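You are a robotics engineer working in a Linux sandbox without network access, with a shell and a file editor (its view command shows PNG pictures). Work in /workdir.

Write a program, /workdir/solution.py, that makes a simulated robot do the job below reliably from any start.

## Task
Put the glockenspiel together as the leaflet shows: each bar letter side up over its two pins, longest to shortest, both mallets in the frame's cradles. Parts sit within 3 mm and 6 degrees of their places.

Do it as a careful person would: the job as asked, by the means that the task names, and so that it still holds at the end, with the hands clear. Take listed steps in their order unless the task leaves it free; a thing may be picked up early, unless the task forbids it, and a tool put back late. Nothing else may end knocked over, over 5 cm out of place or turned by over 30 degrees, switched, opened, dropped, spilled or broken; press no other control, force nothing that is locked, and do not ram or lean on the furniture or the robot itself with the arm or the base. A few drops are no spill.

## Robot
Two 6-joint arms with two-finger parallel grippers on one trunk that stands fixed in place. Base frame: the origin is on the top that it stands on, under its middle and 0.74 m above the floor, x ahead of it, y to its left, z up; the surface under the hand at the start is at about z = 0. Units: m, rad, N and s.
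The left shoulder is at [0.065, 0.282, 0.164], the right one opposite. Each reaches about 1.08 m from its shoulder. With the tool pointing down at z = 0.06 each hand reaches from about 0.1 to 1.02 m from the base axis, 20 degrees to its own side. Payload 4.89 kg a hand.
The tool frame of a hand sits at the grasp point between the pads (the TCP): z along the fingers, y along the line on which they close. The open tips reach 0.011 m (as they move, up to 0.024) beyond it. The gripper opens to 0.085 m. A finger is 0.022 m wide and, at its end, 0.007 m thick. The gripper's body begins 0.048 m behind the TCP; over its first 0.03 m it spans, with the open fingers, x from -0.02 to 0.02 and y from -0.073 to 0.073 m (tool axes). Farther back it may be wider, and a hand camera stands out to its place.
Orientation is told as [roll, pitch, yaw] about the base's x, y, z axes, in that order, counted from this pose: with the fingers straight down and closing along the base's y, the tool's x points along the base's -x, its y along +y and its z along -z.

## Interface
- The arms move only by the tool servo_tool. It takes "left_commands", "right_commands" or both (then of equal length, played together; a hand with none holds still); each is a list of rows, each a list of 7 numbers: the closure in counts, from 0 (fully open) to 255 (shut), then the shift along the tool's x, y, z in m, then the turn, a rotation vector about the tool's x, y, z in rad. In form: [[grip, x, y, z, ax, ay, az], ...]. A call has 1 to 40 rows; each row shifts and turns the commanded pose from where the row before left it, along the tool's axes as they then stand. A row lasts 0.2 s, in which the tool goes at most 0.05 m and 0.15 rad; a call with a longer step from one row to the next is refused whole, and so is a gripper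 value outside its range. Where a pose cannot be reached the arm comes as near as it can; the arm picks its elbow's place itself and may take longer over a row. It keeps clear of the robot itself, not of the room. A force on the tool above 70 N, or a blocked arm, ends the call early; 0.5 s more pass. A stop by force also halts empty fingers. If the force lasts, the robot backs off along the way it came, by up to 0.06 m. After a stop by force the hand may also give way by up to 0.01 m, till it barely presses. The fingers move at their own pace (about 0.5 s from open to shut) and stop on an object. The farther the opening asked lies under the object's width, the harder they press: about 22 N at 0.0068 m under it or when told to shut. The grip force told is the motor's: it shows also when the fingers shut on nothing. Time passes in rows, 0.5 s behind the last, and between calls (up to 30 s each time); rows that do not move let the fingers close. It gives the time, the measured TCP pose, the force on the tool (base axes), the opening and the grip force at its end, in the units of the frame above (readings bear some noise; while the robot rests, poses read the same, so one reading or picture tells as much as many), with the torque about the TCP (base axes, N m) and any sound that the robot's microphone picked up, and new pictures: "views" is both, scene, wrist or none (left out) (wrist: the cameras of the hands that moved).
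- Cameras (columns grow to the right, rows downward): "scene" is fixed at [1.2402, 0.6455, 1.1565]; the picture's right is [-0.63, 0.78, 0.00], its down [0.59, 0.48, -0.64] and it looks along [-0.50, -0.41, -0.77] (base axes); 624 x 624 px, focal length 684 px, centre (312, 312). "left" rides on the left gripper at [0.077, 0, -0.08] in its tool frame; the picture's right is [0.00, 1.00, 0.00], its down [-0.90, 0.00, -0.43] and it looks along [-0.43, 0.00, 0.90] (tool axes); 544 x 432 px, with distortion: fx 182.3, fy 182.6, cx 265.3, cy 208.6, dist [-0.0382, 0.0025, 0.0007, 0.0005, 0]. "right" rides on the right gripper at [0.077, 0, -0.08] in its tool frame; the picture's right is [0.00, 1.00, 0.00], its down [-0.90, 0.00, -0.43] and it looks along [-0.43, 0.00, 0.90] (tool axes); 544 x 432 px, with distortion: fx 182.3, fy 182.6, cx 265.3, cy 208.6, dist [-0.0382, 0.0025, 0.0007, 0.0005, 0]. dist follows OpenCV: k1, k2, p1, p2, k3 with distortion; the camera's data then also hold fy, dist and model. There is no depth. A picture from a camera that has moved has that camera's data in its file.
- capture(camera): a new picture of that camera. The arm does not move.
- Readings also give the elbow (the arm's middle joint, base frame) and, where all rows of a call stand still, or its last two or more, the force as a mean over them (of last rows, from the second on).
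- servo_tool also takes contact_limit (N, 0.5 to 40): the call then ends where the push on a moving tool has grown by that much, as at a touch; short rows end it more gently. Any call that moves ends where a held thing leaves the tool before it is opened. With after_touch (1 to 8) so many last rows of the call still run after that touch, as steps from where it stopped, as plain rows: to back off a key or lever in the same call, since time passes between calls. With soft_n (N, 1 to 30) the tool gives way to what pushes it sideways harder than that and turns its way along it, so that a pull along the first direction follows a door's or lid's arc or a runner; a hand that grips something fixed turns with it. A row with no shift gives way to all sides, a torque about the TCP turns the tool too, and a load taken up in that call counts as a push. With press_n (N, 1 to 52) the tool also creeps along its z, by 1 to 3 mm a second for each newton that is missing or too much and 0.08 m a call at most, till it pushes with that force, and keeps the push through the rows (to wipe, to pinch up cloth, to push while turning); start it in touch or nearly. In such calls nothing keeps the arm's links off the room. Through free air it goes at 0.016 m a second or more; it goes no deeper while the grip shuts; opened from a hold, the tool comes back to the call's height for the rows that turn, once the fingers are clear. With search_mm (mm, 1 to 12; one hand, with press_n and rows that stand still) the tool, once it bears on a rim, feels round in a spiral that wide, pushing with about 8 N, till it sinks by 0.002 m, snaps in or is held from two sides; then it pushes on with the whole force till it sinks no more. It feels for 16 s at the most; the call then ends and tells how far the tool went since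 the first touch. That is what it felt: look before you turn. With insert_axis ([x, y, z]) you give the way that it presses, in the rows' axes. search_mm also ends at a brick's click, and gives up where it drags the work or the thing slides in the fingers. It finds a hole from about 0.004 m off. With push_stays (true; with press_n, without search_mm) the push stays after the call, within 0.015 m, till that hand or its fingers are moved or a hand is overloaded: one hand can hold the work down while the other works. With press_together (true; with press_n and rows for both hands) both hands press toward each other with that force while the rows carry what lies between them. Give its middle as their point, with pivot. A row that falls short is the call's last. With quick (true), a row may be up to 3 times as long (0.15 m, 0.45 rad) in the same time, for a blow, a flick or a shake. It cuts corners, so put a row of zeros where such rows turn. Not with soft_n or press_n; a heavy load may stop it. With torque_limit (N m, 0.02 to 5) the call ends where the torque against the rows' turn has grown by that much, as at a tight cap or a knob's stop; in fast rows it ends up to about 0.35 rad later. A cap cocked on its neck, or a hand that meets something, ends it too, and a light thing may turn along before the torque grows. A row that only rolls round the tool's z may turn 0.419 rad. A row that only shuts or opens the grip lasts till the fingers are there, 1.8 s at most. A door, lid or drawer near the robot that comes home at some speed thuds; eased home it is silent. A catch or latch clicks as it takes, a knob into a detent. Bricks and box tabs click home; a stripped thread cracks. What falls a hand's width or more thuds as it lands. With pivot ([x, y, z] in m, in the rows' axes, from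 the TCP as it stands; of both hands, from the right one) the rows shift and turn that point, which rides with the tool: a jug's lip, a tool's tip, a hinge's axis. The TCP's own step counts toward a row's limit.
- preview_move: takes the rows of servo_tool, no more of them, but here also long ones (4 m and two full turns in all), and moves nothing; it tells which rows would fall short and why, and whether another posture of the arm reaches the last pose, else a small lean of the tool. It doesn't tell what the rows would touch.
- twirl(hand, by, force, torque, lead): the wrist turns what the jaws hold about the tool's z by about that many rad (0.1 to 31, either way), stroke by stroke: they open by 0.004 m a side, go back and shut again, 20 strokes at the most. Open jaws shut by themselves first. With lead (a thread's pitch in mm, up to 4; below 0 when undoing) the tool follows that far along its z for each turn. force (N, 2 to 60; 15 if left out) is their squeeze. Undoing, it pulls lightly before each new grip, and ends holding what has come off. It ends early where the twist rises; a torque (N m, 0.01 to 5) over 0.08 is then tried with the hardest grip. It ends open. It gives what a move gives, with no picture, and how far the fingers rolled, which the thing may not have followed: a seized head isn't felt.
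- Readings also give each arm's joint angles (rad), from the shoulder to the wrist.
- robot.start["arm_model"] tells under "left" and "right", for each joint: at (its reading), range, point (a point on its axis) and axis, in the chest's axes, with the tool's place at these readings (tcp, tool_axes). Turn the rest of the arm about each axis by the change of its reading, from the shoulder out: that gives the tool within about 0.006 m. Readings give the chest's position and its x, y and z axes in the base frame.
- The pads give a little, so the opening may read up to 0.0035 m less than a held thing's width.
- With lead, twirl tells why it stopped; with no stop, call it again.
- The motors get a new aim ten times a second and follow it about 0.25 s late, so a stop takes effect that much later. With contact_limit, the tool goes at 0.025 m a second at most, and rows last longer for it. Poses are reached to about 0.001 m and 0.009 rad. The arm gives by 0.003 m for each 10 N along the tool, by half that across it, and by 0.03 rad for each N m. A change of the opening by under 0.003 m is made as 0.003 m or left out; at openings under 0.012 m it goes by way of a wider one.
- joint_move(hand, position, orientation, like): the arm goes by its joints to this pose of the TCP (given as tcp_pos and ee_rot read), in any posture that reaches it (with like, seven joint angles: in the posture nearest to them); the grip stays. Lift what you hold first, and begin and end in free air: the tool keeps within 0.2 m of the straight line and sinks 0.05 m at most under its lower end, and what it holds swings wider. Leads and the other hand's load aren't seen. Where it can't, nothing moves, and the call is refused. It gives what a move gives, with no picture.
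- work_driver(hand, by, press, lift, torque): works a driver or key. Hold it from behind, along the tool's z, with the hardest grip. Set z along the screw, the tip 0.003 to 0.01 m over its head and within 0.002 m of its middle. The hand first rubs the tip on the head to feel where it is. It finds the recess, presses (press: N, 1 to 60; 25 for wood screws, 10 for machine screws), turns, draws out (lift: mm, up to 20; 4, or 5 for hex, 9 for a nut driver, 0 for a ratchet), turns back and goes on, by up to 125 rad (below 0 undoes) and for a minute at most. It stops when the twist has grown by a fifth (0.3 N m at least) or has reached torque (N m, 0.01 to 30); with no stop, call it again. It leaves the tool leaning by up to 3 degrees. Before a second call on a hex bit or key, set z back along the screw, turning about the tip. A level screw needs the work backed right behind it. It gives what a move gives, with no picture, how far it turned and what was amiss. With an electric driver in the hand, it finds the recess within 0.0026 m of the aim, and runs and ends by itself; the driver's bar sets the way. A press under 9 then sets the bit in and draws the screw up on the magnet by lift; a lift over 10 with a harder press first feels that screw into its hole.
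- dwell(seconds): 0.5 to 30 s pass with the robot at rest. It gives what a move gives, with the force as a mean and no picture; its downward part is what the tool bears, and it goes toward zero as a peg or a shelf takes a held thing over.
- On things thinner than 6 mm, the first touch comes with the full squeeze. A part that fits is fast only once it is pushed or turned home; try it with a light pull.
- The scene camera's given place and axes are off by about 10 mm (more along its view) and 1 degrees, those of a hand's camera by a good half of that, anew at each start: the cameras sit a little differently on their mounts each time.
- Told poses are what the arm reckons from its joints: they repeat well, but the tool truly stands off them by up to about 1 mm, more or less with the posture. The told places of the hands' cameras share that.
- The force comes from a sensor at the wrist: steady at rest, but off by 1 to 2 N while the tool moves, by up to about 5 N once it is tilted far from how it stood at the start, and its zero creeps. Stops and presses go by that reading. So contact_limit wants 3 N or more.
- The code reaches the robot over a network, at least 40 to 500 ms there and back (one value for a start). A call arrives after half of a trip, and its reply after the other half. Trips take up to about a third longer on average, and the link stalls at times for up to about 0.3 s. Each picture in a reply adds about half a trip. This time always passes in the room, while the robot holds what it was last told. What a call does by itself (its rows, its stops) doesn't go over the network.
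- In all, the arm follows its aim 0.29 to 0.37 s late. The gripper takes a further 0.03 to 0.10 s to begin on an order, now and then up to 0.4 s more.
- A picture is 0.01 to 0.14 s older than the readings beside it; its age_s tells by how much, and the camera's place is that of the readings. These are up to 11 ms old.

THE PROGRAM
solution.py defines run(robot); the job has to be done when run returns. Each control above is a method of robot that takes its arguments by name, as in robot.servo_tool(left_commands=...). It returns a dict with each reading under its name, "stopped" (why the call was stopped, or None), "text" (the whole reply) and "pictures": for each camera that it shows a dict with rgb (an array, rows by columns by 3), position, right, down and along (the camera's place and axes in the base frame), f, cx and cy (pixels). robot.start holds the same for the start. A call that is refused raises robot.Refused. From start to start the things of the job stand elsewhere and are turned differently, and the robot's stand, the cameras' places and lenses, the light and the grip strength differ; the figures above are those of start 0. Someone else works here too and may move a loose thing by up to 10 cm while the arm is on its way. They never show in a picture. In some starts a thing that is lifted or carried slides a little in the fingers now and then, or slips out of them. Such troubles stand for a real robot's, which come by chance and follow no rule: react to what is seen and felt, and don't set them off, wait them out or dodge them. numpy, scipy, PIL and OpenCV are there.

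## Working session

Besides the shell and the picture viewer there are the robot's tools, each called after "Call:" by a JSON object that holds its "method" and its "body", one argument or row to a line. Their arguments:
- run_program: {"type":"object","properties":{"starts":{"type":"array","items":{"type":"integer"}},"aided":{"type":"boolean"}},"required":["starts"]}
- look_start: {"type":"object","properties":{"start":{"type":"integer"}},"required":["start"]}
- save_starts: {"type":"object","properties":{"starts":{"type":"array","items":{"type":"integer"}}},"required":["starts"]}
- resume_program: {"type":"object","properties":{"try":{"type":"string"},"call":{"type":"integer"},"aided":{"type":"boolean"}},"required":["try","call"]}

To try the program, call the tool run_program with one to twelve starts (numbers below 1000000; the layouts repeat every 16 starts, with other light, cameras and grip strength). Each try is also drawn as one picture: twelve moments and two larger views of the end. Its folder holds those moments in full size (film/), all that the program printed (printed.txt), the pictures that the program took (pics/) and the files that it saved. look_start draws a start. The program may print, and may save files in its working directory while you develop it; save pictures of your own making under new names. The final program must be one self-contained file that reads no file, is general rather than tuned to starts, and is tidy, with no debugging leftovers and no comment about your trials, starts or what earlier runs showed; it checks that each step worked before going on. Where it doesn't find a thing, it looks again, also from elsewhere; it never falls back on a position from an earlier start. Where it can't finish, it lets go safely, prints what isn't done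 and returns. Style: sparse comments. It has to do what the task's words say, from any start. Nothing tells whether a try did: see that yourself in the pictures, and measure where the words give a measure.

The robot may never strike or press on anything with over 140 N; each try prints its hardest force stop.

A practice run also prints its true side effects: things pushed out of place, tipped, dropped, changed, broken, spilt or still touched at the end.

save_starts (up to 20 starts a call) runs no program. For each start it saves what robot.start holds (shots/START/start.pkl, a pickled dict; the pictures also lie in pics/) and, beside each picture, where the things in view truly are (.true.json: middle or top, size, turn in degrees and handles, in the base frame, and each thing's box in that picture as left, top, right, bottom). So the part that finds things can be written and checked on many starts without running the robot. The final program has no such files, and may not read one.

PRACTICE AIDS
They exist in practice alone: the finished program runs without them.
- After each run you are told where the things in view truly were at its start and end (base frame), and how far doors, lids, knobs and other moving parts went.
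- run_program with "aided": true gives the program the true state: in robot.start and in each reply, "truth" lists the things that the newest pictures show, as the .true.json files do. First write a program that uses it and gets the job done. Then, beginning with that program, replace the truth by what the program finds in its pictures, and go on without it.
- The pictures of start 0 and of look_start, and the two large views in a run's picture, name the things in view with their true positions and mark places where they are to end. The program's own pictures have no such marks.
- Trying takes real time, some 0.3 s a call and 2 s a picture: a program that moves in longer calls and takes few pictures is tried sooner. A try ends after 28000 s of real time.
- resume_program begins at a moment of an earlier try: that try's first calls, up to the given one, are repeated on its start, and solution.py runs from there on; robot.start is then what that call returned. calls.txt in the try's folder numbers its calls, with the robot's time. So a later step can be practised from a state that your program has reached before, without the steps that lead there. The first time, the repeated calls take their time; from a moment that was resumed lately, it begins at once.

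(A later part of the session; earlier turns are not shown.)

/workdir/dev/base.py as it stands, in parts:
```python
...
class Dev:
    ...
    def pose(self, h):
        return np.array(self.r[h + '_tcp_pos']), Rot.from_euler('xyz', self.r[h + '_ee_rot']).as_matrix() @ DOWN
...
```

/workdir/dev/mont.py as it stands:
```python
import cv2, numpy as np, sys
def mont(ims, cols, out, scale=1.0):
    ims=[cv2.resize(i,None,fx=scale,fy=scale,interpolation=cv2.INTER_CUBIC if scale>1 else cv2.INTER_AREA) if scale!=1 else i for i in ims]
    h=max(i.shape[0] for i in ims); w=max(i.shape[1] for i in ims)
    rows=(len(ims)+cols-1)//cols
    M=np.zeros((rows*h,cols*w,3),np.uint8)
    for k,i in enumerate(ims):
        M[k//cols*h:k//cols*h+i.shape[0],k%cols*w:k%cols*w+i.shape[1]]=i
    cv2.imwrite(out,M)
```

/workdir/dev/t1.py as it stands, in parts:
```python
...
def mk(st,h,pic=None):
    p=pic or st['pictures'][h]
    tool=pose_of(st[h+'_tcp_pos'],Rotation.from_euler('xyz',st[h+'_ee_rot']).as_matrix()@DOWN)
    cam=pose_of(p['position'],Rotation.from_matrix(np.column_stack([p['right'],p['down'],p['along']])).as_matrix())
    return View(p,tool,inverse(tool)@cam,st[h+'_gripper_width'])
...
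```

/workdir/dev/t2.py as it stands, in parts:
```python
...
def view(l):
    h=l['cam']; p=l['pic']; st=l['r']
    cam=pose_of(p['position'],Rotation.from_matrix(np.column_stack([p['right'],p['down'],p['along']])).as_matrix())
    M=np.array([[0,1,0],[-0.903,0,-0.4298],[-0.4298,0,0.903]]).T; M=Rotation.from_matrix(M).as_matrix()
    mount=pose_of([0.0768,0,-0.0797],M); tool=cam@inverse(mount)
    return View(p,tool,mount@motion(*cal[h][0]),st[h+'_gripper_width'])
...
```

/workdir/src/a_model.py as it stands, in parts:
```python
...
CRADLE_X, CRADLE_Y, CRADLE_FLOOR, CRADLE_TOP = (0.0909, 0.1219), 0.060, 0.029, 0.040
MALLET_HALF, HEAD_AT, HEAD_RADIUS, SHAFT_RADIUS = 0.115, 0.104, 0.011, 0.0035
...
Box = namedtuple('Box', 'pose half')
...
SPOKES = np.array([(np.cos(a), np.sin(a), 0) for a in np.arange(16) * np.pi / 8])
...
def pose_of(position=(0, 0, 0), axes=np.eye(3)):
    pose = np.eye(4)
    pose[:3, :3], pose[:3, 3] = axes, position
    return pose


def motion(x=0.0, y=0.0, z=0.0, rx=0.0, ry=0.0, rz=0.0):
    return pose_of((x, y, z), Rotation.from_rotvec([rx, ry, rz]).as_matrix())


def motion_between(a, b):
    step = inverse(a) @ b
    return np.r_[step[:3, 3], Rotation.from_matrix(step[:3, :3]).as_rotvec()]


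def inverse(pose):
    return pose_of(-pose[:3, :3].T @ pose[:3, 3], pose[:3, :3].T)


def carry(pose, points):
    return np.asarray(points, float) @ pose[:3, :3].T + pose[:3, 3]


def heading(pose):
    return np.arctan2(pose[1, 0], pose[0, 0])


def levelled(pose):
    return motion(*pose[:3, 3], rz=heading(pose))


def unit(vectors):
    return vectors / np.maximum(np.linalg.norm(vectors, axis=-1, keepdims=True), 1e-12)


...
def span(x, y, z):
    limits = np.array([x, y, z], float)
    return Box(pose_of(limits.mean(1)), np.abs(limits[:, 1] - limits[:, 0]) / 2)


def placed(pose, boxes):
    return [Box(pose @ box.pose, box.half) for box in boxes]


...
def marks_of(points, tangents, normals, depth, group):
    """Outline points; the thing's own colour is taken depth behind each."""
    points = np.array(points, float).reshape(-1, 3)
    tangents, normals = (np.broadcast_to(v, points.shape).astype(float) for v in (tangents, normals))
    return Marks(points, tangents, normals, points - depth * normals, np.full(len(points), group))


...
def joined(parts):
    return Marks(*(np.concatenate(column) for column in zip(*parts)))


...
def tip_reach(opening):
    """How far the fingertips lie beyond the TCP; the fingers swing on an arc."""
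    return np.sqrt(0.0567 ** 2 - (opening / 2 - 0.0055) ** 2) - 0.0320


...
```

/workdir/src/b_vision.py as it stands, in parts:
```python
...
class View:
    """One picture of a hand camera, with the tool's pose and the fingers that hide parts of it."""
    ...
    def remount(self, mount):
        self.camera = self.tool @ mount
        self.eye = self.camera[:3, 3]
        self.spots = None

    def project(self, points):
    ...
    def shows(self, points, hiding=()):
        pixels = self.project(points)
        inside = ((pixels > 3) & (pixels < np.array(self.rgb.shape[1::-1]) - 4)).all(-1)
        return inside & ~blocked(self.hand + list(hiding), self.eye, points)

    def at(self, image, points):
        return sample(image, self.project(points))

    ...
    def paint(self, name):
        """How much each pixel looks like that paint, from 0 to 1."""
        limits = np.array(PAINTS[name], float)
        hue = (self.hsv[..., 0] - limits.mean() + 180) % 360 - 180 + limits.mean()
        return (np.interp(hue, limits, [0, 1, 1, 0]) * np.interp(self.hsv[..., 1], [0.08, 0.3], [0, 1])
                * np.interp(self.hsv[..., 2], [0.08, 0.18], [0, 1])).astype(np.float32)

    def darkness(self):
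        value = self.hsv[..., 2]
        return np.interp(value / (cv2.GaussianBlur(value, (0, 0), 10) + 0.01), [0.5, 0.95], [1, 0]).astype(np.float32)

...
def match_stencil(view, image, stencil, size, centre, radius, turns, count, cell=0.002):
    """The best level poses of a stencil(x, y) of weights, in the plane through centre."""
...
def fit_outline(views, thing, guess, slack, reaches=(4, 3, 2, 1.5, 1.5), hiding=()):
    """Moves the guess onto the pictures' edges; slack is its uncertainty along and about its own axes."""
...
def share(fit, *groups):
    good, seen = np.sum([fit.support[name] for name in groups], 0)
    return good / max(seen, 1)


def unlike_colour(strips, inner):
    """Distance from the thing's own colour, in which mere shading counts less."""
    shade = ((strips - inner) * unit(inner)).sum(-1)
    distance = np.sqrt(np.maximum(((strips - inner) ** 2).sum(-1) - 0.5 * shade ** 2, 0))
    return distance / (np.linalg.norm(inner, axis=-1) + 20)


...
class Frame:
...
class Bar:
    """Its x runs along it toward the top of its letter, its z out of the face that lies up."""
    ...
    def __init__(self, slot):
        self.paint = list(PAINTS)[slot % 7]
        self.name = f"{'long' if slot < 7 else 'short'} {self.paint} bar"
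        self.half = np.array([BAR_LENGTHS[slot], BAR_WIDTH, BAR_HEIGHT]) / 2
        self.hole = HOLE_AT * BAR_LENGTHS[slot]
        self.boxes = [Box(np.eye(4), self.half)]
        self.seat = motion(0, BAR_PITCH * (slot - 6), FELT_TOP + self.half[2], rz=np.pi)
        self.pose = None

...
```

View /workdir/v/a.png

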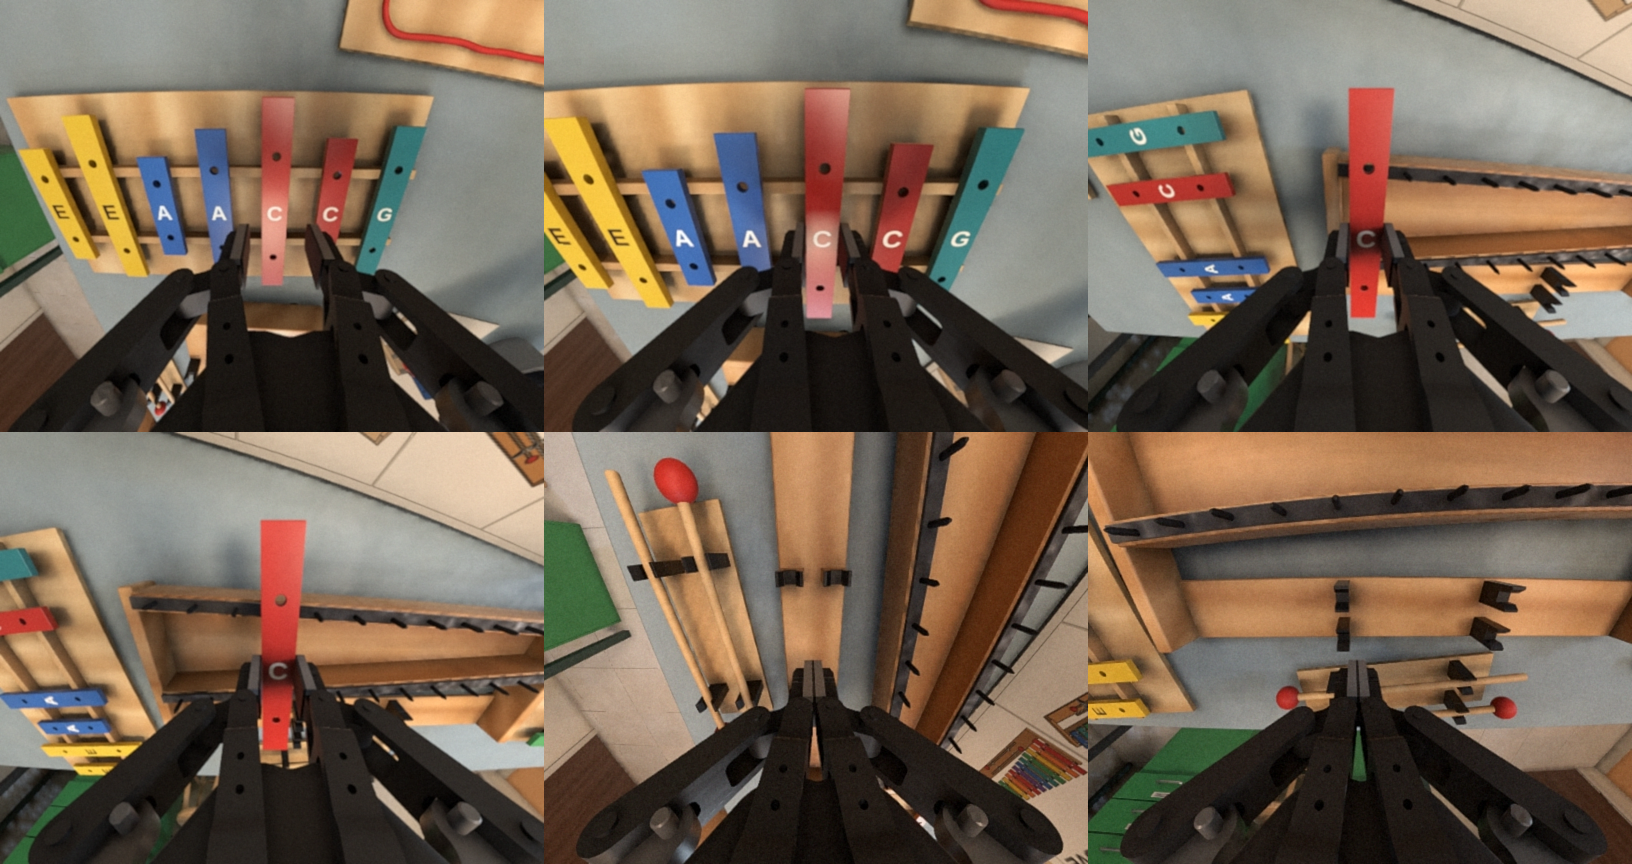

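View /workdir/v/leaf.png

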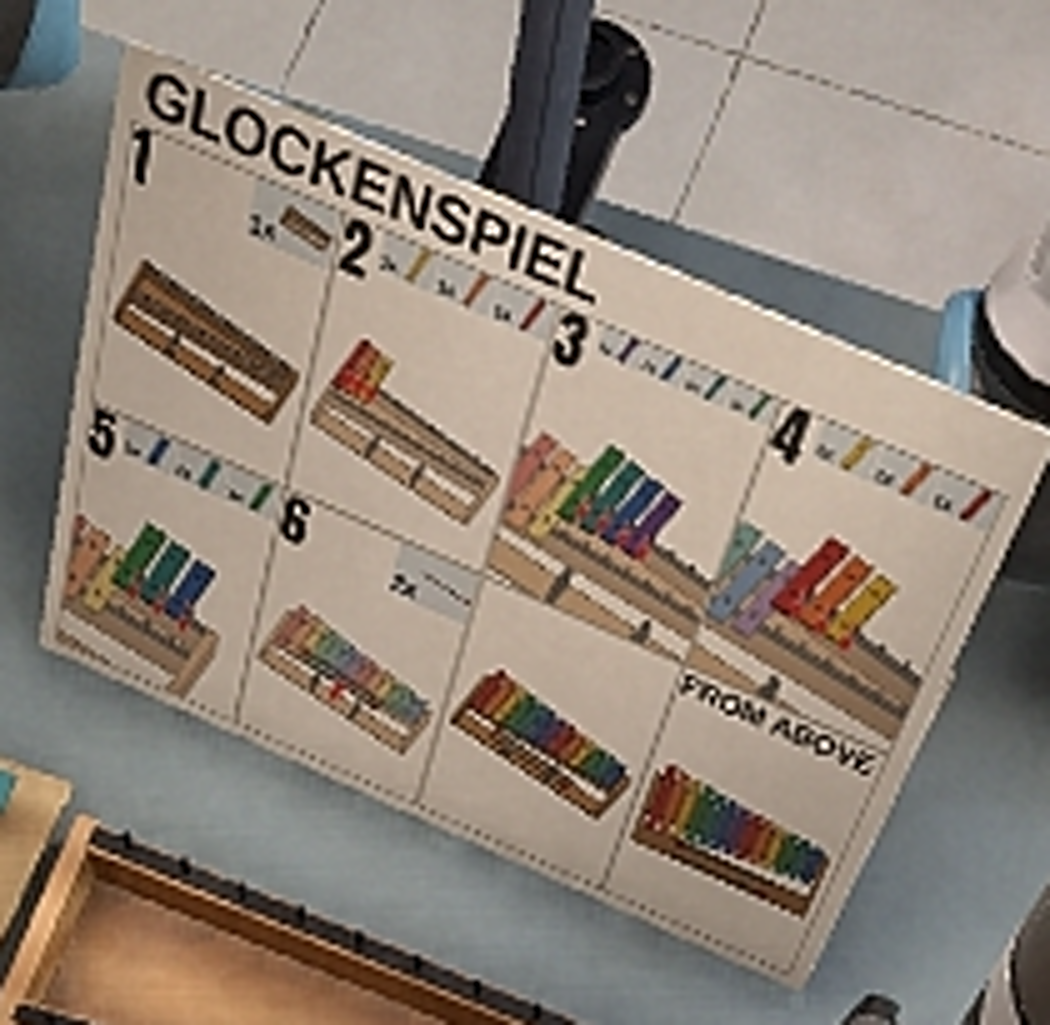

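```bash
cd /workdir; df -h . | tail -1; cat >> src/b_vision.py <<'EOF'


class Mallet:
    """Its x runs along the shaft toward the head."""
    groups = ('head', 'shaft')
    faintest = 0.015
    unlike = staticmethod(unlike_colour)
    boxes = [span((-MALLET_HALF, HEAD_AT), *[(-SHAFT_RADIUS, SHAFT_RADIUS)] * 2),
             Box(motion(HEAD_AT), np.full(3, HEAD_RADIUS))]

    def __init__(self, cradle):
        self.name = f"{('inner', 'outer')[cradle]} mallet"
        self.seat = motion(CRADLE_X[cradle], 0, CRADLE_FLOOR + SHAFT_RADIUS, rz=(cradle - 0.5) * np.pi)
        self.pose = None

    @staticmethod
    def stencil(x, y):
        off = np.hypot(x, y)
        return (off < 0.009) - 1.5 * (off > 0.016) * (off < 0.022)

    @staticmethod
    def marks(eye):
        sight = np.array([HEAD_AT, 0, 0]) - eye
        lean, sight = min(HEAD_RADIUS / np.linalg.norm(sight), 0.9), unit(sight)
        sideways = unit(np.cross(sight, (1, 0, 0)))
        spokes = SPOKES @ np.array([sideways, np.cross(sight, sideways), sight])
        spokes = spokes[(spokes[:, 0] > 0) | (np.abs(spokes @ sideways) > 0.5)]
        normals = spokes * np.sqrt(1 - lean ** 2) - sight * lean
        parts = [marks_of([HEAD_AT, 0, 0] + HEAD_RADIUS * normals, np.cross(spokes, sight), normals, 0.003, 'head')]
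        axis = np.arange(-0.11, 0.082, 0.005)[:, None] * [1, 0, 0]
        return joined(parts + [marks_of(axis + SHAFT_RADIUS * normal, (1, 0, 0), normal, 0.002, 'shaft')
                               for normal in (sideways, -sideways)])

    def credit(self, view, fit, hiding=()):
        head = carry(fit.pose, (HEAD_AT, 0, 0))
        if fit.support['shaft'][1] < 20 or view.at(view.paint('red'), head) < 0.5:
            return 0.0
        return (min(fit.support['head'][0] / 12, 1) + min(share(fit, 'shaft') / 0.8, 1)) / 2

    def guesses(self, view):
        """Poses that red discs with a pale stick running out of them suggest."""
        radius = min(1.5 * view.eye[2], 0.45)
        found = []
        for disc in match_stencil(view, view.paint('red'), self.stencil, 0.024, np.r_[view.eye[:2], 0.03], radius, [0], 5):
            poses = [disc @ motion(rz=turn) @ motion(-HEAD_AT) for turn in np.radians(np.arange(0, 360, 1.0))]
            lines = np.array([[(x, y, 0) for x in np.arange(-0.11, 0.085, 0.005)] for y in (-0.007, 0, 0.007)])
            points = np.array([carry(pose, lines) for pose in poses])
            left, middle, right = np.moveaxis(view.at(view.rgb, points), 1, 0)
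            contrast = np.minimum(np.minimum(unlike_colour(left, middle), unlike_colour(right, middle)), 0.15)
            warm = (middle[..., 0] > 1.1 * middle[..., 2]) & (middle[..., 1] > 0.55 * middle[..., 0])
            score = (contrast * warm * view.shows(points[:, 1])).mean(1)
            found.append(poses[score.argmax()])
        return found
EOF
cat > dev/t4.py <<'EOF'
import sys; sys.path.insert(0,'dev')
from t1 import *
good=[];bad=[];miss=[]
for s in range(16):
    st=pickle.load(open(f'shots/{s}/start.pkl','rb'))
    T=[t for t in json.load(open(f'shots/{s}/pics/000_scene.true.json'))['things'] if 'mallet' in t['name']]
    for h in ('right','left'):
        v=mk(st,h); t0=time.time(); b=Mallet(0); got=set(); o=[]
        for r,g in enumerate(b.guesses(v)):
            f=fit_outline([v],b,g,[.01,.01,.01,.001,.03,.05]); c=b.credit(v,f)
            hit=[i for i,t in enumerate(T) if np.linalg.norm(f.pose[:2,3]-t['centre'][:2])<0.022]
            o.append(('*' if hit else ' ')+f"{c:.2f} h{f.support['head']} s{f.support['shaft']} z{f.pose[2,3]*1000:.0f}")
        print(s,h,round(time.time()-t0,1),' | '.join(o))
EOF
python dev/t4.py
```

```text
/dev/vda        252G  1.5G   80G   2% /
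0 right 0.4 *0.94 h(13, 13) s(55, 78) z28 | *1.00 h(13, 13) s(78, 78) z26 |  0.59 h(7, 13) s(37, 78) z28 |  0.47 h(6, 13) s(28, 78) z30 |  0.66 h(9, 13) s(36, 78) z29
0 left 0.4 *1.00 h(13, 13) s(78, 78) z26 | *1.00 h(13, 13) s(77, 78) z24 |  0.00 h(10, 13) s(37, 78) z33 | *0.83 h(8, 13) s(64, 78) z28 |  0.00 h(9, 13) s(22, 78) z31
1 right 0.4 *1.00 h(13, 13) s(76, 78) z22 | *1.00 h(13, 13) s(78, 78) z23 |  0.52 h(7, 13) s(29, 78) z25 |  0.31 h(4, 12) s(18, 78) z27 |  0.67 h(7, 13) s(47, 78) z29
1 left 0.4 *0.92 h(10, 10) s(78, 78) z29 | *1.00 h(12, 13) s(73, 78) z27 |  0.00 h(4, 10) s(24, 78) z28 |  0.34 h(4, 7) s(11, 39) z29 |  0.00 h(10, 13) s(40, 78) z26
2 right 0.3 *1.00 h(13, 13) s(76, 78) z26 | *1.00 h(13, 13) s(78, 78) z26 |  0.47 h(6, 13) s(28, 78) z30 |  0.69 h(8, 13) s(45, 78) z30 |  0.76 h(7, 13) s(58, 78) z26
2 left 0.3 *1.00 h(13, 13) s(78, 78) z24 | *1.00 h(13, 13) s(78, 78) z25 |  0.00 h(4, 13) s(16, 78) z27 |  0.00 h(4, 13) s(27, 78) z27
3 right 0.4 *1.00 h(13, 13) s(77, 78) z27 | *1.00 h(13, 13) s(78, 78) z26 |  0.61 h(8, 13) s(34, 78) z29 |  0.72 h(7, 13) s(54, 78) z28 |  0.71 h(7, 13) s(52, 78) z28
3 left 0.2 *1.00 h(12, 13) s(75, 78) z26 | *1.00 h(13, 13) s(68, 78) z25 |  0.00 h(2, 13) s(19, 78) z28
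4 right 0.4 *1.00 h(13, 13) s(78, 78) z23 | *1.00 h(13, 13) s(78, 78) z24 |  0.48 h(6, 13) s(29, 78) z26 |  0.46 h(7, 13) s(21, 78) z28 |  0.43 h(6, 13) s(22, 78) z25
4 left 0.5 *0.96 h(11, 11) s(62, 63) z28 | *1.00 h(13, 13) s(72, 73) z26 |  0.00 h(10, 12) s(39, 75) z28 | *0.79 h(7, 13) s(60, 72) z30 |  0.45 h(5, 10) s(23, 60) z25
5 right 0.4 *1.00 h(13, 13) s(78, 78) z27 |  0.57 h(8, 13) s(30, 78) z30 |  0.67 h(4, 13) s(66, 78) z24 |  0.67 h(6, 13) s(53, 78) z30 |  0.65 h(8, 13) s(40, 78) z31
5 left 0.3 *1.00 h(13, 13) s(78, 78) z25 | *1.00 h(13, 13) s(64, 78) z27 |  0.00 h(5, 13) s(28, 78) z29 |  0.00 h(4, 13) s(24, 78) z28
6 right 0.3 *1.00 h(13, 13) s(77, 78) z25 | *1.00 h(13, 13) s(77, 78) z26 |  0.71 h(5, 13) s(66, 78) z26 |  0.82 h(11, 13) s(45, 78) z29 |  0.64 h(6, 13) s(49, 78) z29
6 left 0.3 *1.00 h(13, 13) s(78, 78) z24 | *1.00 h(13, 13) s(75, 78) z25 |  0.56 h(6, 11) s(39, 78) z34 |  0.00 h(5, 13) s(39, 78) z28 |  0.67 h(5, 13) s(57, 78) z25
7 right 0.3 *1.00 h(13, 13) s(76, 78) z26 | *0.79 h(7, 7) s(78, 78) z28 |  0.49 h(3, 13) s(45, 78) z35 |  0.79 h(7, 13) s(63, 78) z25 |  0.68 h(10, 13) s(33, 78) z32
7 left 0.3  0.96 h(13, 13) s(58, 78) z31 |  0.65 h(8, 13) s(40, 78) z26 |  0.00 h(8, 13) s(54, 78) z27 |  0.63 h(8, 10) s(37, 78) z25 |  0.86 h(11, 13) s(48, 75) z30
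8 right 0.3 *1.00 h(13, 13) s(77, 78) z27 | *1.00 h(13, 13) s(78, 78) z26 |  0.61 h(8, 13) s(34, 78) z29 |  0.56 h(8, 13) s(28, 78) z30 |  0.61 h(8, 13) s(35, 78) z27
8 left 0.3 *1.00 h(13, 13) s(78, 78) z28 | *1.00 h(13, 13) s(78, 78) z27 |  0.73 h(8, 13) s(50, 78) z29 |  0.52 h(5, 13) s(32, 64) z28 |  0.65 h(7, 13) s(45, 78) z30
9 right 0.3 *1.00 h(13, 13) s(78, 78) z28 | *1.00 h(13, 13) s(78, 78) z26 |  0.82 h(11, 13) s(45, 78) z31 |  0.46 h(6, 13) s(26, 78) z30 |  0.68 h(7, 13) s(49, 78) z28
9 left 0.3  0.99 h(13, 13) s(61, 78) z30 |  0.81 h(13, 13) s(39, 78) z25 |  0.78 h(13, 13) s(35, 78) z33 |  0.80 h(10, 13) s(48, 78) z26 |  0.68 h(7, 13) s(48, 78) z25
10 right 0.3 *1.00 h(13, 13) s(78, 78) z26 | *1.00 h(13, 13) s(78, 78) z26 |  0.66 h(8, 13) s(41, 78) z28 |  0.42 h(5, 13) s(27, 78) z31 |  0.63 h(6, 13) s(47, 78) z29
10 left 0.3 *1.00 h(13, 13) s(78, 78) z29 | *1.00 h(13, 13) s(69, 78) z26 |  0.00 h(11, 13) s(36, 78) z26 | *0.00 h(6, 13) s(63, 78) z26 |  0.00 h(6, 13) s(27, 78) z33
11 right 0.3 *1.00 h(13, 13) s(71, 78) z25 | *0.96 h(11, 13) s(78, 78) z24 |  0.52 h(5, 13) s(39, 78) z25 |  0.45 h(7, 13) s(20, 78) z36 |  0.25 h(2, 9) s(21, 78) z27
11 left 0.3 *1.00 h(13, 13) s(78, 78) z28 | *1.00 h(13, 13) s(78, 78) z27 |  0.00 h(11, 13) s(47, 78) z25 |  0.00 h(6, 13) s(41, 78) z30 |  0.00 h(5, 13) s(35, 78) z32
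12 right 0.3 *1.00 h(13, 13) s(78, 78) z24 | *1.00 h(13, 13) s(78, 78) z24 |  0.38 h(4, 13) s(26, 78) z30 |  0.42 h(5, 13) s(27, 78) z28 |  0.60 h(7, 13) s(39, 78) z27
12 left 0.3  0.95 h(13, 13) s(49, 68) z28 |  0.51 h(4, 13) s(43, 78) z25 |  0.00 h(7, 13) s(38, 78) z27 |  0.88 h(12, 13) s(48, 78) z34 |  0.59 h(6, 13) s(43, 78) z29
13 right 0.3 *1.00 h(13, 13) s(77, 78) z24 |  1.00 h(12, 13) s(77, 78) z24 |  0.47 h(7, 13) s(22, 78) z27 |  0.46 h(5, 13) s(32, 78) z28 |  0.33 h(4, 13) s(21, 78) z28
13 left 0.3 *1.00 h(13, 13) s(78, 78) z28 | *1.00 h(13, 13) s(70, 78) z26 |  0.69 h(11, 13) s(29, 78) z34 |  0.40 h(4, 8) s(29, 78) z29 |  0.72 h(7, 13) s(53, 78) z28
14 right 0.3 *0.92 h(10, 13) s(68, 78) z28 | *1.00 h(13, 13) s(75, 78) z26 |  0.51 h(3, 13) s(48, 78) z28 |  0.49 h(7, 13) s(25, 78) z29 |  0.60 h(7, 13) s(39, 78) z29
14 left 0.2 *1.00 h(12, 13) s(78, 78) z28 | *1.00 h(13, 13) s(78, 78) z26
15 right 0.3 *0.99 h(13, 13) s(61, 78) z28 | *1.00 h(13, 13) s(78, 78) z27 |  0.59 h(8, 13) s(32, 78) z30 |  0.65 h(8, 13) s(40, 78) z29 |  0.67 h(5, 13) s(58, 78) z26
15 left 0.2 *1.00 h(13, 13) s(78, 78) z25 | *1.00 h(13, 13) s(73, 78) z25 |  0.80 h(8, 13) s(58, 78) z32
```

```bash
cd /workdir; cat > src/c_hand.py <<'EOF'


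# ---------------------------------------------------------------- the hands

DOWN = pose_of(axes=np.diag([-1.0, 1.0, -1.0]))
CRUISE_Z, FULL_OPENING = 0.11, 0.0852


def pointing_down(x, y, z, yaw=0.0):
    return motion(x, y, z, rz=yaw) @ DOWN


def yaw_of(tool):
    return heading(tool @ DOWN)


def raised(pose, height):
    return motion(z=max(height - pose[2, 3], 0)) @ pose


def told_camera(picture):
    axes = Rotation.from_matrix(np.column_stack([picture['right'], picture['down'], picture['along']]))
    return pose_of(picture['position'], axes.as_matrix())


class Hand:
    def __init__(self, robot, side):
        self.robot, self.side, self.sign = robot, side, 1 if side == 'left' else -1
        self.read(robot.start)
        self.aim, self.grip = self.tool, 0
        self.told_mount = self.mount = inverse(self.tool) @ told_camera(robot.start['pictures'][side])

    def read(self, reply):
        axes = Rotation.from_euler('xyz', reply[f'{self.side}_ee_rot']).as_matrix()
        self.tool = pose_of(reply[f'{self.side}_tcp_pos'], axes) @ DOWN
        self.opening = reply[f'{self.side}_gripper_width']

    def play(self, steps, **options):
        rows = [[self.grip, *map(float, step)] for step in steps]
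        reply = self.robot.servo_tool(**{f'{self.side}_commands': rows}, views='none', **options)
        self.read(reply)
        return reply['stopped'] is None

    def move(self, *poses, pace=0.04, **options):
        """Goes straight from pose to pose and tells whether it got there."""
        steps = []
        for start, end in zip((self.aim, *poses), poses):
            way = motion_between(start, end)
            count = int(np.ceil(max(np.linalg.norm(way[:3]) / pace, np.linalg.norm(way[3:]) / 0.14) - 1e-3))
            stations = [start @ motion(*way * k / max(count, 1)) for k in range(count + 1)]
            steps += map(motion_between, stations, stations[1:])
        steps.append(np.zeros(6))
        free = all(self.play(steps[k:k + 40], **options) for k in range(0, len(steps), 40))
        off = motion_between(poses[-1], self.tool)
        arrived = free and np.linalg.norm(off[:3]) < 0.003 and np.linalg.norm(off[3:]) < 0.03
        self.aim = poses[-1] @ motion(*0.3 * off) if arrived else self.tool
        return arrived

    def set_opening(self, width):
        """Takes effect with the next move."""
        self.grip = int(np.clip(round((FULL_OPENING - width) / FULL_OPENING * 255), 0, 255))

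    def open_to(self, width):
        self.set_opening(width)
        self.play(np.zeros((3, 6)))

    def holds(self, part):
        return self.grip == 255 and abs(self.opening - part.width) < 0.0035

    def look(self):
        picture = self.robot.capture(camera=self.side)['pictures'][self.side]
        axes = (told_camera(picture) @ inverse(self.told_mount))[:3, :3]
        return View(picture, pose_of(self.tool[:3, 3], axes), self.mount, self.opening)


def solve_mount(mount, sightings):
    """The camera's true place on the hand, from bars on their board that were fitted in several views."""
    bars = list({bar: None for _, bar, _ in sightings})
    views = list({view: None for view, _, _ in sightings})
    seen = [view.project(carry(pose, bar.holes)) for view, bar, pose in sightings]
    first = {bar: motion(*pose[:2, 3], BOARD_BAR_Z, rz=heading(pose)) for _, bar, pose in reversed(sightings)}

    def poses(x):
        return {bar: first[bar] @ motion(*step[:3], rz=step[3]) for bar, step in zip(bars, x[6:].reshape(-1, 4))}

    def errors(x):
        for view in views:
            view.remount(mount @ motion(*x[:6]))
        pose = poses(x)
        gaps = [view.project(carry(pose[bar], bar.holes)) - pixels for (view, bar, _), pixels in zip(sightings, seen)]
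        return np.r_[np.ravel(gaps), x[:6] / 0.1, x[8::4] / 0.002]

    rough = least_squares(errors, np.zeros(6 + 4 * len(bars)), loss='soft_l1', f_scale=0.5, x_scale=0.001)
    fine = least_squares(errors, rough.x, loss='cauchy', f_scale=0.3, x_scale=0.001)
    error = np.median(np.abs(errors(fine.x)[:4 * len(sightings)]))
    note('mount', np.round(fine.x[:6] * 1000, 1), len(sightings), round(error, 3), np.round(fine.x[8::4] * 1000, 1))  # dev
    return mount @ motion(*fine.x[:6]), error
EOF
cat > src/d_job.py <<'EOF'


# ---------------------------------------------------------------- the job

FAR_SLACK = (0.01, 0.01, 0.01, 0.02, 0.03, 0.1)
NEAR_SLACK = (0.005, 0.005, 0.002, 0.02, 0.03, 0.05)
HELD_SLACK = (0.005, 0.002, 0.002, 0.005, 0.1, 0.02)
LOOKOUTS = [(0.46, 0.33, 0.25, 0), (0.50, 0.05, 0.25, 0), (0.48, 0.45, 0.2, 1.57), (0.55, 0.15, 0.2, -1.57),
            (0.35, 0.55, 0.25, 0)]


class Unfinished(Exception):
    pass


def apart(a, b):
    return np.linalg.norm(a[:3, 3] - b[:3, 3])


def turned_like(pose, other):
    """A bar's pose, end for end if that brings it nearer to the other's heading."""
    return pose if pose[:3, 0] @ other[:3, 0] >= 0 else pose @ motion(rz=np.pi)


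class Job:
    def __init__(self, robot):
        self.left, self.right = Hand(robot, 'left'), Hand(robot, 'right')
        self.frame = Frame()
        self.bars = [Bar(slot) for slot in range(len(BAR_LENGTHS))]
        self.parts = self.bars + [Mallet(0), Mallet(1)]
        self.home = set()

    # ---- getting about

    def hand_for(self, pose):
        middle = 0.06 if self.frame.pose is None else self.frame.pose[1, 3]
        return self.left if pose[1, 3] > middle else self.right

    def route(self, hand, goal):
        """Up, across in front of the leaflet, and down."""
        start = hand.aim
        if apart(start, goal) < 0.04 and abs(yaw_of(start) - yaw_of(goal)) < 0.3:
            return [goal]
        ends = [raised(start, CRUISE_Z), raised(goal, CRUISE_Z)]
        front = 0.42 if self.frame.pose is None else self.frame.pose[0, 3]
        a, b = (motion(max(front - pose[0, 3], 0)) @ pose for pose in ends)
        middle = pointing_down(*(a[:3, 3] + b[:3, 3]) / 2, (yaw_of(a) + yaw_of(b)) / 2)
        return [ends[0], a, middle, b, ends[1], goal]

    def park(self, hand):
        goal = pointing_down(0.45, 0.56 * hand.sign, 0.2)
        if apart(hand.aim, goal) > 0.02:
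            hand.move(raised(hand.aim, 0.14), *self.route(hand, goal)[2:])

    def travel(self, hand, goal):
        other = self.right if hand is self.left else self.left
        if abs(other.tool[1, 3] - goal[1, 3]) < 0.3 or (other.tool[1, 3] - goal[1, 3]) * other.sign < 0:
            self.park(other)
        return hand.move(*self.route(hand, goal))

    def look_from(self, hand, goal):
        self.travel(hand, goal)
        return hand.look()

    def lookouts(self, near=None):
        if near is not None:
            for yaw in (0, 1.57):
                yield self.hand_for(near), pointing_down(max(near[0, 3], 0.42), near[1, 3], 0.2, yaw)
        for x, y, z, yaw in LOOKOUTS:
            for hand in (self.right, self.left):
                yield hand, pointing_down(x, y * hand.sign, z, yaw)

    # ---- finding things

    @staticmethod
    def candidates(view, part):
        """Poses where the picture seems to show the part, with their credit, the best first."""
        fits = [fit_outline([view], part, guess, FAR_SLACK, (3, 2, 1.5)) for guess in part.guesses(view)[:5]]
        rated = [(part.credit(view, fit), fit.pose) for fit in fits if -0.012 < fit.pose[2, 3] < 0.085]
        return sorted((entry for entry in rated if entry[0] > 0.7), key=lambda entry: -entry[0])

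    def bars_in(self, view, bars):
        rated = [(credit, pose, bar) for bar in bars for credit, pose in self.candidates(view, bar)
                 if abs(pose[2, 3] - BOARD_BAR_Z) < 0.016 and np.linalg.norm((pose[:3, 3] - view.eye)[:2]) < 0.3]
        found = {}
        for credit, pose, bar in sorted(rated, key=lambda entry: -entry[0]):
            if credit > 0.8 and bar not in found and all(apart(pose, other) > 0.025 for other in found.values()):
                found[bar] = turned_like(pose, motion(rz=-np.pi / 2))
        return found

    def calibrate(self, hand):
        """Finds the bars on the hand's side and, from several views of them, how its camera sits."""
        hand.set_opening(FULL_OPENING)
        for x, y, z, yaw in LOOKOUTS:
            view = self.look_from(hand, pointing_down(x, y * hand.sign, z, yaw))
            found = {bar: pose for bar, pose in self.bars_in(view, self.bars).items() if pose[1, 3] * hand.sign > 0.1}
            if len(found) < 3:
                continue
            sightings = [(view, bar, pose) for bar, pose in found.items()]
            x, y, _ = np.median([pose[:3, 3] for pose in found.values()], 0)
            for goal in ((x + 0.06, y, 0.11, 0), (x, y, 0.11, -np.pi / 2), (x, y, 0.11, np.pi / 2)):
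                view = self.look_from(hand, pointing_down(*goal))
                sightings += [(view, bar, pose) for bar, pose in self.bars_in(view, found).items()
                              if apart(pose, found[bar]) < 0.035]
            mount, error = solve_mount(hand.mount, sightings)
            if error < 0.3 and len(sightings) >= 10:
                hand.mount = mount
                for view in {view: None for view, _, _ in sightings}:
                    for bar, pose in self.bars_in(view, self.bars).items():
                        if pose[1, 3] * hand.sign > 0.1 and abs(pose[2, 3] - BOARD_BAR_Z) < 0.005:
                            bar.pose = pose
                return
        raise Unfinished(f'the {hand.side} hand finds no bars to set its camera by')

    def find_frame(self):
        frame = self.frame
        for hand, x, y in ((self.right, 0.5, 0.0), (self.left, 0.5, 0.12), (self.right, 0.55, -0.15),
                           (self.left, 0.55, 0.25)):
            view = self.look_from(hand, pointing_down(x, y, 0.22))
            guesses = match_stencil(view, view.darkness(), frame.stencil, 0.22, np.array([0.44, y, FELT_TOP]), 0.22,
                                    np.radians(np.arange(-30, 31, 2)), 4)
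            fits = [fit_outline([view], frame, guess @ motion(z=-FELT_TOP), (0.01, 0.01, 0.002, 0.005, 0.005, 0.05))
                    for guess in guesses]
            note('frame', [(np.round(f.pose[:3, 3], 4), round(heading(f.pose), 3), f.support) for f in fits])  # dev
            fits = [fit for fit in fits if share(fit, 'cradle') > 0.6 and share(fit, 'felt') > 0.6]
            if fits:
                frame.pose = levelled(max(fits, key=lambda fit: share(fit, *frame.groups)).pose)
                return view
        raise Unfinished('the frame is not to be found')

    def obstacles(self, but):
        return [box for part in self.parts if part is not but and part.pose is not None
                for box in placed(part.pose, part.boxes)]

    def refit_frame(self, view, part, pose):
        """Corrects the frame's pose from a close view in which the part is at pose."""
        hiding = self.obstacles(part) + placed(pose, part.boxes)
        fit = fit_outline([view], self.frame, self.frame.pose, (0.003, 0.003, 0.0004, 0.001, 0.002, 0.01),
                          hiding=hiding)
        note('  refit', np.round(motion_between(self.frame.pose, fit.pose) * 1000, 1), fit.support)  # dev
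        if share(fit, 'pin') < 0.4:
            return False
        self.frame.pose = motion(*fit.pose[:2, 3], rz=heading(fit.pose))
        return True

    def examine(self, part):
        """Hovers over the part's supposed place and measures it; gives the hand if it is there."""
        hand = self.hand_for(part.pose)
        hand.set_opening(part.width + 0.014)
        for _ in range(3):
            view = self.look_from(hand, raised(levelled(part.pose) @ part.grasp, part.pose[2, 3] + 0.062))
            fit = fit_outline([view], part, part.pose, NEAR_SLACK, (6, 4, 3, 2, 1.5, 1.5))
            credit = part.credit(view, fit)
            note('  examine', part.name, round(credit, 2), np.round(motion_between(part.pose, fit.pose) * 1000, 1), fit.support)  # dev
            if credit > 0.8:
                part.pose = fit.pose
                return hand, view
            others = self.candidates(view, part)
            if not others:
                break
            part.pose = turned_like(others[0][1], part.pose) if part in self.bars else others[0][1]
        return None, None

    def locate(self, part):
        last = part.pose
        if last is not None:
            hand, view = self.examine(part)
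            if hand:
                return hand, view
        for hand, lookout in self.lookouts(last):
            view = self.look_from(hand, lookout)
            taken = [other.pose for other in self.parts if other is not part and other in self.home]
            poses = [pose for _, pose in self.candidates(view, part) if all(apart(pose, t) > 0.015 for t in taken)]
            note('  search', part.name, [np.round(p[:3, 3], 3) for p in poses])  # dev
            for pose in poses[:2]:
                part.pose = pose if part not in self.bars else turned_like(pose, motion(rz=-np.pi / 2) if last is None else last)
                hand, view = self.examine(part)
                if hand:
                    return hand, view
        part.pose = None
        return None, None

    def is_home(self, part):
        off = motion_between(self.frame.pose @ part.seat, part.pose)
        note('  home?', np.round(off * 1000, 1))  # dev
        return np.linalg.norm(off[:3]) < 0.0025 and np.linalg.norm(off[4:]) < 0.04

    # ---- handling

    def pick(self, hand, part):
        """Gives the part's pose in the hand."""
        grasp = levelled(part.pose) @ part.grasp
        hand.move(motion(z=0.018) @ grasp, pace=0.02)
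        if not hand.move(grasp, pace=0.004, contact_limit=5):
            note('  blocked', hand.tool[2, 3] - grasp[2, 3])  # dev
            hand.move(motion(z=0.03) @ hand.aim)
            return None
        hand.open_to(0)
        held = inverse(hand.tool) @ part.pose
        if not hand.holds(part):
            hand.open_to(part.width + 0.014)
            hand.move(motion(z=0.03) @ hand.aim)
            return None
        return held

    def place(self, hand, part, held):
        seat = self.frame.pose @ part.seat
        hand.move(motion(z=0.02) @ hand.aim, pace=0.01)
        self.travel(hand, motion(z=part.approach) @ seat @ inverse(held))
        for _ in range(4):
            part.pose = levelled(hand.tool @ held)
            if not hand.holds(part):
                note('  LOST', hand.opening, hand.tool[:3, 3])  # dev
                hand.look()  # dev
                part.pose[2, 3] = 0.03
                return
            view = hand.look()
            fit = fit_outline([view], part, view.tool @ held, HELD_SLACK, (8, 6, 4, 3, 2, 1.5, 1.5))
            note('  held', round(part.credit(view, fit), 2), np.round(motion_between(view.tool @ held, fit.pose) * 1000, 1), fit.support)  # dev
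            held = inverse(view.tool) @ fit.pose
            self.refit_frame(view, part, fit.pose)
            seat = self.frame.pose @ part.seat
            above = motion(z=part.approach) @ seat @ inverse(held)
            shift = apart(above, view.tool)
            hand.move(above, pace=0.01)
            if shift > 0.003:
                continue
            if hand.move(motion(z=part.release) @ seat @ inverse(held), pace=0.003, contact_limit=4):
                break
            gap = (hand.tool @ held)[2, 3] - seat[2, 3]
            note('  touch', round(gap * 1000, 1))  # dev
            if gap < part.release + 0.002:
                hand.move(motion(z=0.001) @ hand.aim)
                break
            hand.move(above, pace=0.01)
        hand.open_to(part.width + 0.006)
        hand.move(motion(z=0.02) @ hand.aim, pace=0.01)
        part.pose = seat

    def install(self, part):
        note(part.name)  # dev
        for _ in range(4):
            hand, view = self.locate(part)
            if hand is None:
                return
            if self.is_home(part):
                self.home.add(part)
                return
            held = self.pick(hand, part)
            if held is not None:
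                self.place(hand, part, held)

    def do(self):
        self.calibrate(self.right)
        self.calibrate(self.left)
        view = self.find_frame()
        for mallet in self.parts[-2:]:
            poses = [pose for _, pose in self.candidates(view, mallet)[:2]]
            if poses:
                mallet.pose = max(poses, key=lambda pose: pose[:3, 0] @ (self.frame.pose @ mallet.seat)[:3, 0])
        for part in self.parts:
            self.install(part)


def run(robot):
    job = Job(robot)
    try:
        job.do()
    except (Unfinished, robot.Refused) as reason:
        print(f'Stopped: {reason}')
    for hand in (job.right, job.left):
        job.park(hand)
    missing = [part.name for part in job.parts if part not in job.home]
    print(f"Not in place: {', '.join(missing)}." if missing else 'The glockenspiel is together.')
EOF
python - <<'EOF'
import re
s=open('src/b_vision.py').read()
s=s.replace("""    unlike = staticmethod(unlike_colour)

    def __init__(self, slot):""","""    unlike = staticmethod(unlike_colour)
    width, approach, release = BAR_WIDTH, 0.026, 0.0065
    grasp = motion(z=tip_reach(BAR_WIDTH) - 0.002, rx=np.pi)

    def __init__(self, slot):""")
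s=s.replace("""        self.boxes = [Box(np.eye(4), self.half)]
""","""        self.holes = np.array([(side * self.hole, 0, self.half[2]) for side in (-1, 1)])
        self.boxes = [Box(np.eye(4), self.half)]
""")
s=s.replace("""    boxes = [span((-MALLET_HALF""","""    width, approach, release = 2 * SHAFT_RADIUS, 0.026, 0.0
    grasp = motion(0.025, 0, tip_reach(0) - 0.005, rx=np.pi)
    boxes = [span((-MALLET_HALF""")
# the bars are found by their holes, not by a stencil
s=re.sub(r"    def stencil\(self, x, y\):\n        beyond.*?\n\n","",s,flags=re.S)
open('src/b_vision.py','w').write(s)
EOF
cat > dev/rec.py <<'EOF'


# ---- development recorder
import pickle as _pk, time as _time, traceback as _tb
np.set_printoptions(suppress=True, linewidth=200)
_REC = {'looks': [], 'calls': [], 'n': 0}
def note(*a):
    print(f"[{_REC['n']}]", *a)
_look = Hand.look
def _rec_look(self):
    v = _look(self)
    _REC['looks'].append(dict(n=_REC['n'], side=self.side, pic=_REC['pic'], tool=v.tool, mount=self.mount, opening=self.opening))
    return v
Hand.look = _rec_look
class _Robot:
    def __init__(self, robot):
        self._r, self.start, self.Refused = robot, robot.start, robot.Refused
    def __getattr__(self, name):
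        def call(**kw):
            r = getattr(self._r, name)(**kw)
            _REC['n'] += 1
            if name == 'capture':
                _REC['pic'] = {k: v for k, v in r['pictures'][kw['camera']].items() if k != 'rgb'}
            _REC['calls'].append(dict(n=_REC['n'], name=name, kw=kw, r={k: v for k, v in r.items() if k != 'pictures'}))
            if r.get('stopped'):
                note('   STOP', r['stopped'])
            for line in r['text'].splitlines():
                if 'sound' in line.lower() or 'heard' in line.lower() or 'short' in line.lower().replace('short ', '', 0)[:0]:
                    note('   TEXT', line)
            return r
        return call
_run = run
def run(robot):
    t0 = _time.process_time()
    try:
        _run(_Robot(robot))
    except Exception:
        print(_tb.format_exc())
    print('cpu', round(_time.process_time() - t0, 1))
    _pk.dump(_REC, open('log.pkl', 'wb'))
EOF
cat > build.py <<'EOF'
import sys, glob
src = ''.join(open(f).read() for f in sorted(glob.glob('src/*.py')))
if 'final' in sys.argv:
    src = ''.join(l for l in src.splitlines(True) if not l.rstrip().endswith('# dev'))
else:
    for extra in sys.argv[1:]:
        src += open(extra).read()
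    src += open('dev/rec.py').read()
compile(src, 'solution.py', 'exec')
open('solution.py', 'w').write(src)
print(len(src.splitlines()), 'lines')
EOF
python build.py
```

```text
885 lines
```

Call:
{"method": "run_program", "body": {
  "starts": [0],
  "aided": true
}}

```text
start 0: the program ran to its end; ended at 738 s after 405 calls; force stops 0; side effects: none; picture: runs/005_start0/film.png
truly, at the start (base frame, m): glockenspiel frame middle [0.464, 0.093, 0.031], turned 90.0 degrees; long red tone bar middle [0.451, -0.264, 0.023], turned -175.0 degrees; long orange tone bar middle [0.441, 0.467, 0.023], turned 176.0 degrees; long yellow tone bar middle [0.595, -0.251, 0.023], turned -175.0 degrees; long green tone bar middle [0.584, 0.457, 0.023], turned 176.0 degrees; long teal tone bar middle [0.356, -0.272, 0.023], turned -175.0 degrees; long blue tone bar middle [0.499, -0.26, 0.023], turned -175.0 degrees; long purple tone bar middle [0.488, 0.463, 0.023], turned 176.0 degrees; short red tone bar middle [0.404, -0.268, 0.023], turned -175.0 degrees; short orange tone bar middle [0.345, 0.474, 0.023], turned 176.0 degrees; short yellow tone bar middle [0.643, -0.247, 0.023], turned -175.0 degrees; short green tone bar middle [0.393, 0.47, 0.023], turned 176.0 degrees; short teal tone bar middle [0.536, 0.46, 0.023], turned 176.0 degrees; short blue tone bar middle [0.547, -0.256, 0.023], turned -175.0 degrees; red-headed mallet middle [0.638, 0.086, 0.031], turned 96.0 degrees; red-headed mallet middle [0.601, 0.083, 0.031], turned -84.0 degrees
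truly, at the end (base frame, m): glockenspiel frame middle [0.464, 0.093, 0.031], turned 90.0 degrees; long red tone bar middle [0.428, -0.087, 0.048], turned 90.0 degrees; long orange tone bar middle [0.428, -0.057, 0.048], turned 90.0 degrees; long yellow tone bar middle [0.427, -0.028, 0.048], turned 90.0 degrees; long green tone bar middle [0.428, 0.002, 0.048], turned 90.0 degrees; long teal tone bar middle [0.427, 0.033, 0.048], turned 91.0 degrees; long blue tone bar middle [0.426, 0.063, 0.048], turned 90.0 degrees; long purple tone bar middle [0.427, 0.092, 0.048], turned 90.0 degrees; short red tone bar middle [0.428, 0.123, 0.048], turned 89.0 degrees; short orange tone bar middle [0.428, 0.153, 0.048], turned 90.0 degrees; short yellow tone bar middle [0.428, 0.183, 0.048], turned 91.0 degrees; short green tone bar middle [0.426, 0.213, 0.048], turned 90.0 degrees; short teal tone bar middle [0.427, 0.244, 0.048], turned 90.0 degrees; short blue tone bar middle [0.427, 0.273, 0.048], turned 89.0 degrees; red-headed mallet middle [0.549, 0.093, 0.032], turned 90.0 degrees; red-headed mallet middle [0.562, 0.093, 0.029], turned 79.0 degrees
  -1.   -0.6  -0.    2.7 -23.3] {'head': (3, 13), 'shaft': (43, 78)}
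[359]   examine outer mallet 0.48 [ 0.8  3.1  0.5 -0.  -5.7 -3.6] {'head': (4, 13), 'shaft': (39, 78)}
[361]   examine outer mallet 0.6 [-2.4 -1.4 -0.4 -0.  -8.4 -7.4] {'head': (5, 13), 'shaft': (49, 78)}
[363]   examine outer mallet 0.0 [-3.2 -0.7 -0.4 -0.  -1.2 -0.3] {'head': (4, 13), 'shaft': (28, 78)}
[365]   search outer mallet [array([0.506, 0.035, 0.027]), array([0.515, 0.013, 0.025])]
[367]   examine outer mallet 0.4 [-1.9  0.5 -0.5  0.   0.8 19.9] {'head': (6, 13), 'shaft': (19, 78)}
[369]   examine outer mallet 0.6 [-1.3 -1.9 -0.4 -0.  -1.4 22.1] {'head': (6, 13), 'shaft': (44, 78)}
[372]   search outer mallet [array([0.521, 0.088, 0.027]), array([0.509, 0.007, 0.029])]
[375]   examine outer mallet 0.82 [ -2.2  -2.5  -0.1  -0.1 -17.8 -11.3] {'head': (9, 13), 'shaft': (56, 78)}
[375]   home? [  -2.3   30.6   -5.3   35.7    0.1 3140.6]
[381]   held 0.75 [ -0.   -0.5   0.5  -0.  -19.5   4.5] {'head': (9, 13), 'shaft': (16, 27)}
[381]   refit [ 0.3  0.4  0.3  0.1 -0.4 -2. ] {'felt': (23, 30), 'pin': (59, 65), 'cradle': (59, 78)}
[387]   examine outer mallet 0.76 [ 0.5  0.5 -0.9  0.  11.1 -2.8] {'head': (13, 13), 'shaft': (32, 78)}
[389]   examine outer mallet 0.29 [ 0.1  1.6 -0.7  0.1 -1.4 -4.9] {'head': (3, 13), 'shaft': (21, 78)}
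[391]   examine outer mallet 1.0 [ 0.1  0.  -0.6  0.  13.1 -0.4] {'head': (13, 13), 'shaft': (67, 76)}
[391]   home? [  -1.8  -13.1  -19.4    2.8   30.3 -179.2]
[393]    STOP stopped in row 2 (right hand): the force on the tool changed by as much as was asked; the commanded pose now lies on the row's line, as far along as the tool got
[393]   blocked 0.026614753729410835
[396]   examine outer mallet 1.0 [ 0.1 -0.6 -0.7  0.   2.3 -2. ] {'head': (13, 13), 'shaft': (65, 76)}
[396]   home? [  -1.8  -13.7  -20.1    3.1   32.6 -181.2]
[398]    STOP stopped in row 2 (right hand): the force on the tool changed by as much as was asked; the commanded pose now lies on the row's line, as far along as the tool got
[398]   blocked 0.027369545007707136
[401]   examine outer mallet 1.0 [-0.2  0.3 -0.   0.  -0.3 -3.2] {'head': (13, 13), 'shaft': (65, 76)}
[401]   home? [  -1.9  -13.3  -20.1    3.    32.3 -184.4]
[403]    STOP stopped in row 2 (right hand): the force on the tool changed by as much as was asked; the commanded pose now lies on the row's line, as far along as the tool got
[403]   blocked 0.027379003953506113
Not in place: inner mallet, outer mallet.
cpu 38.5
```

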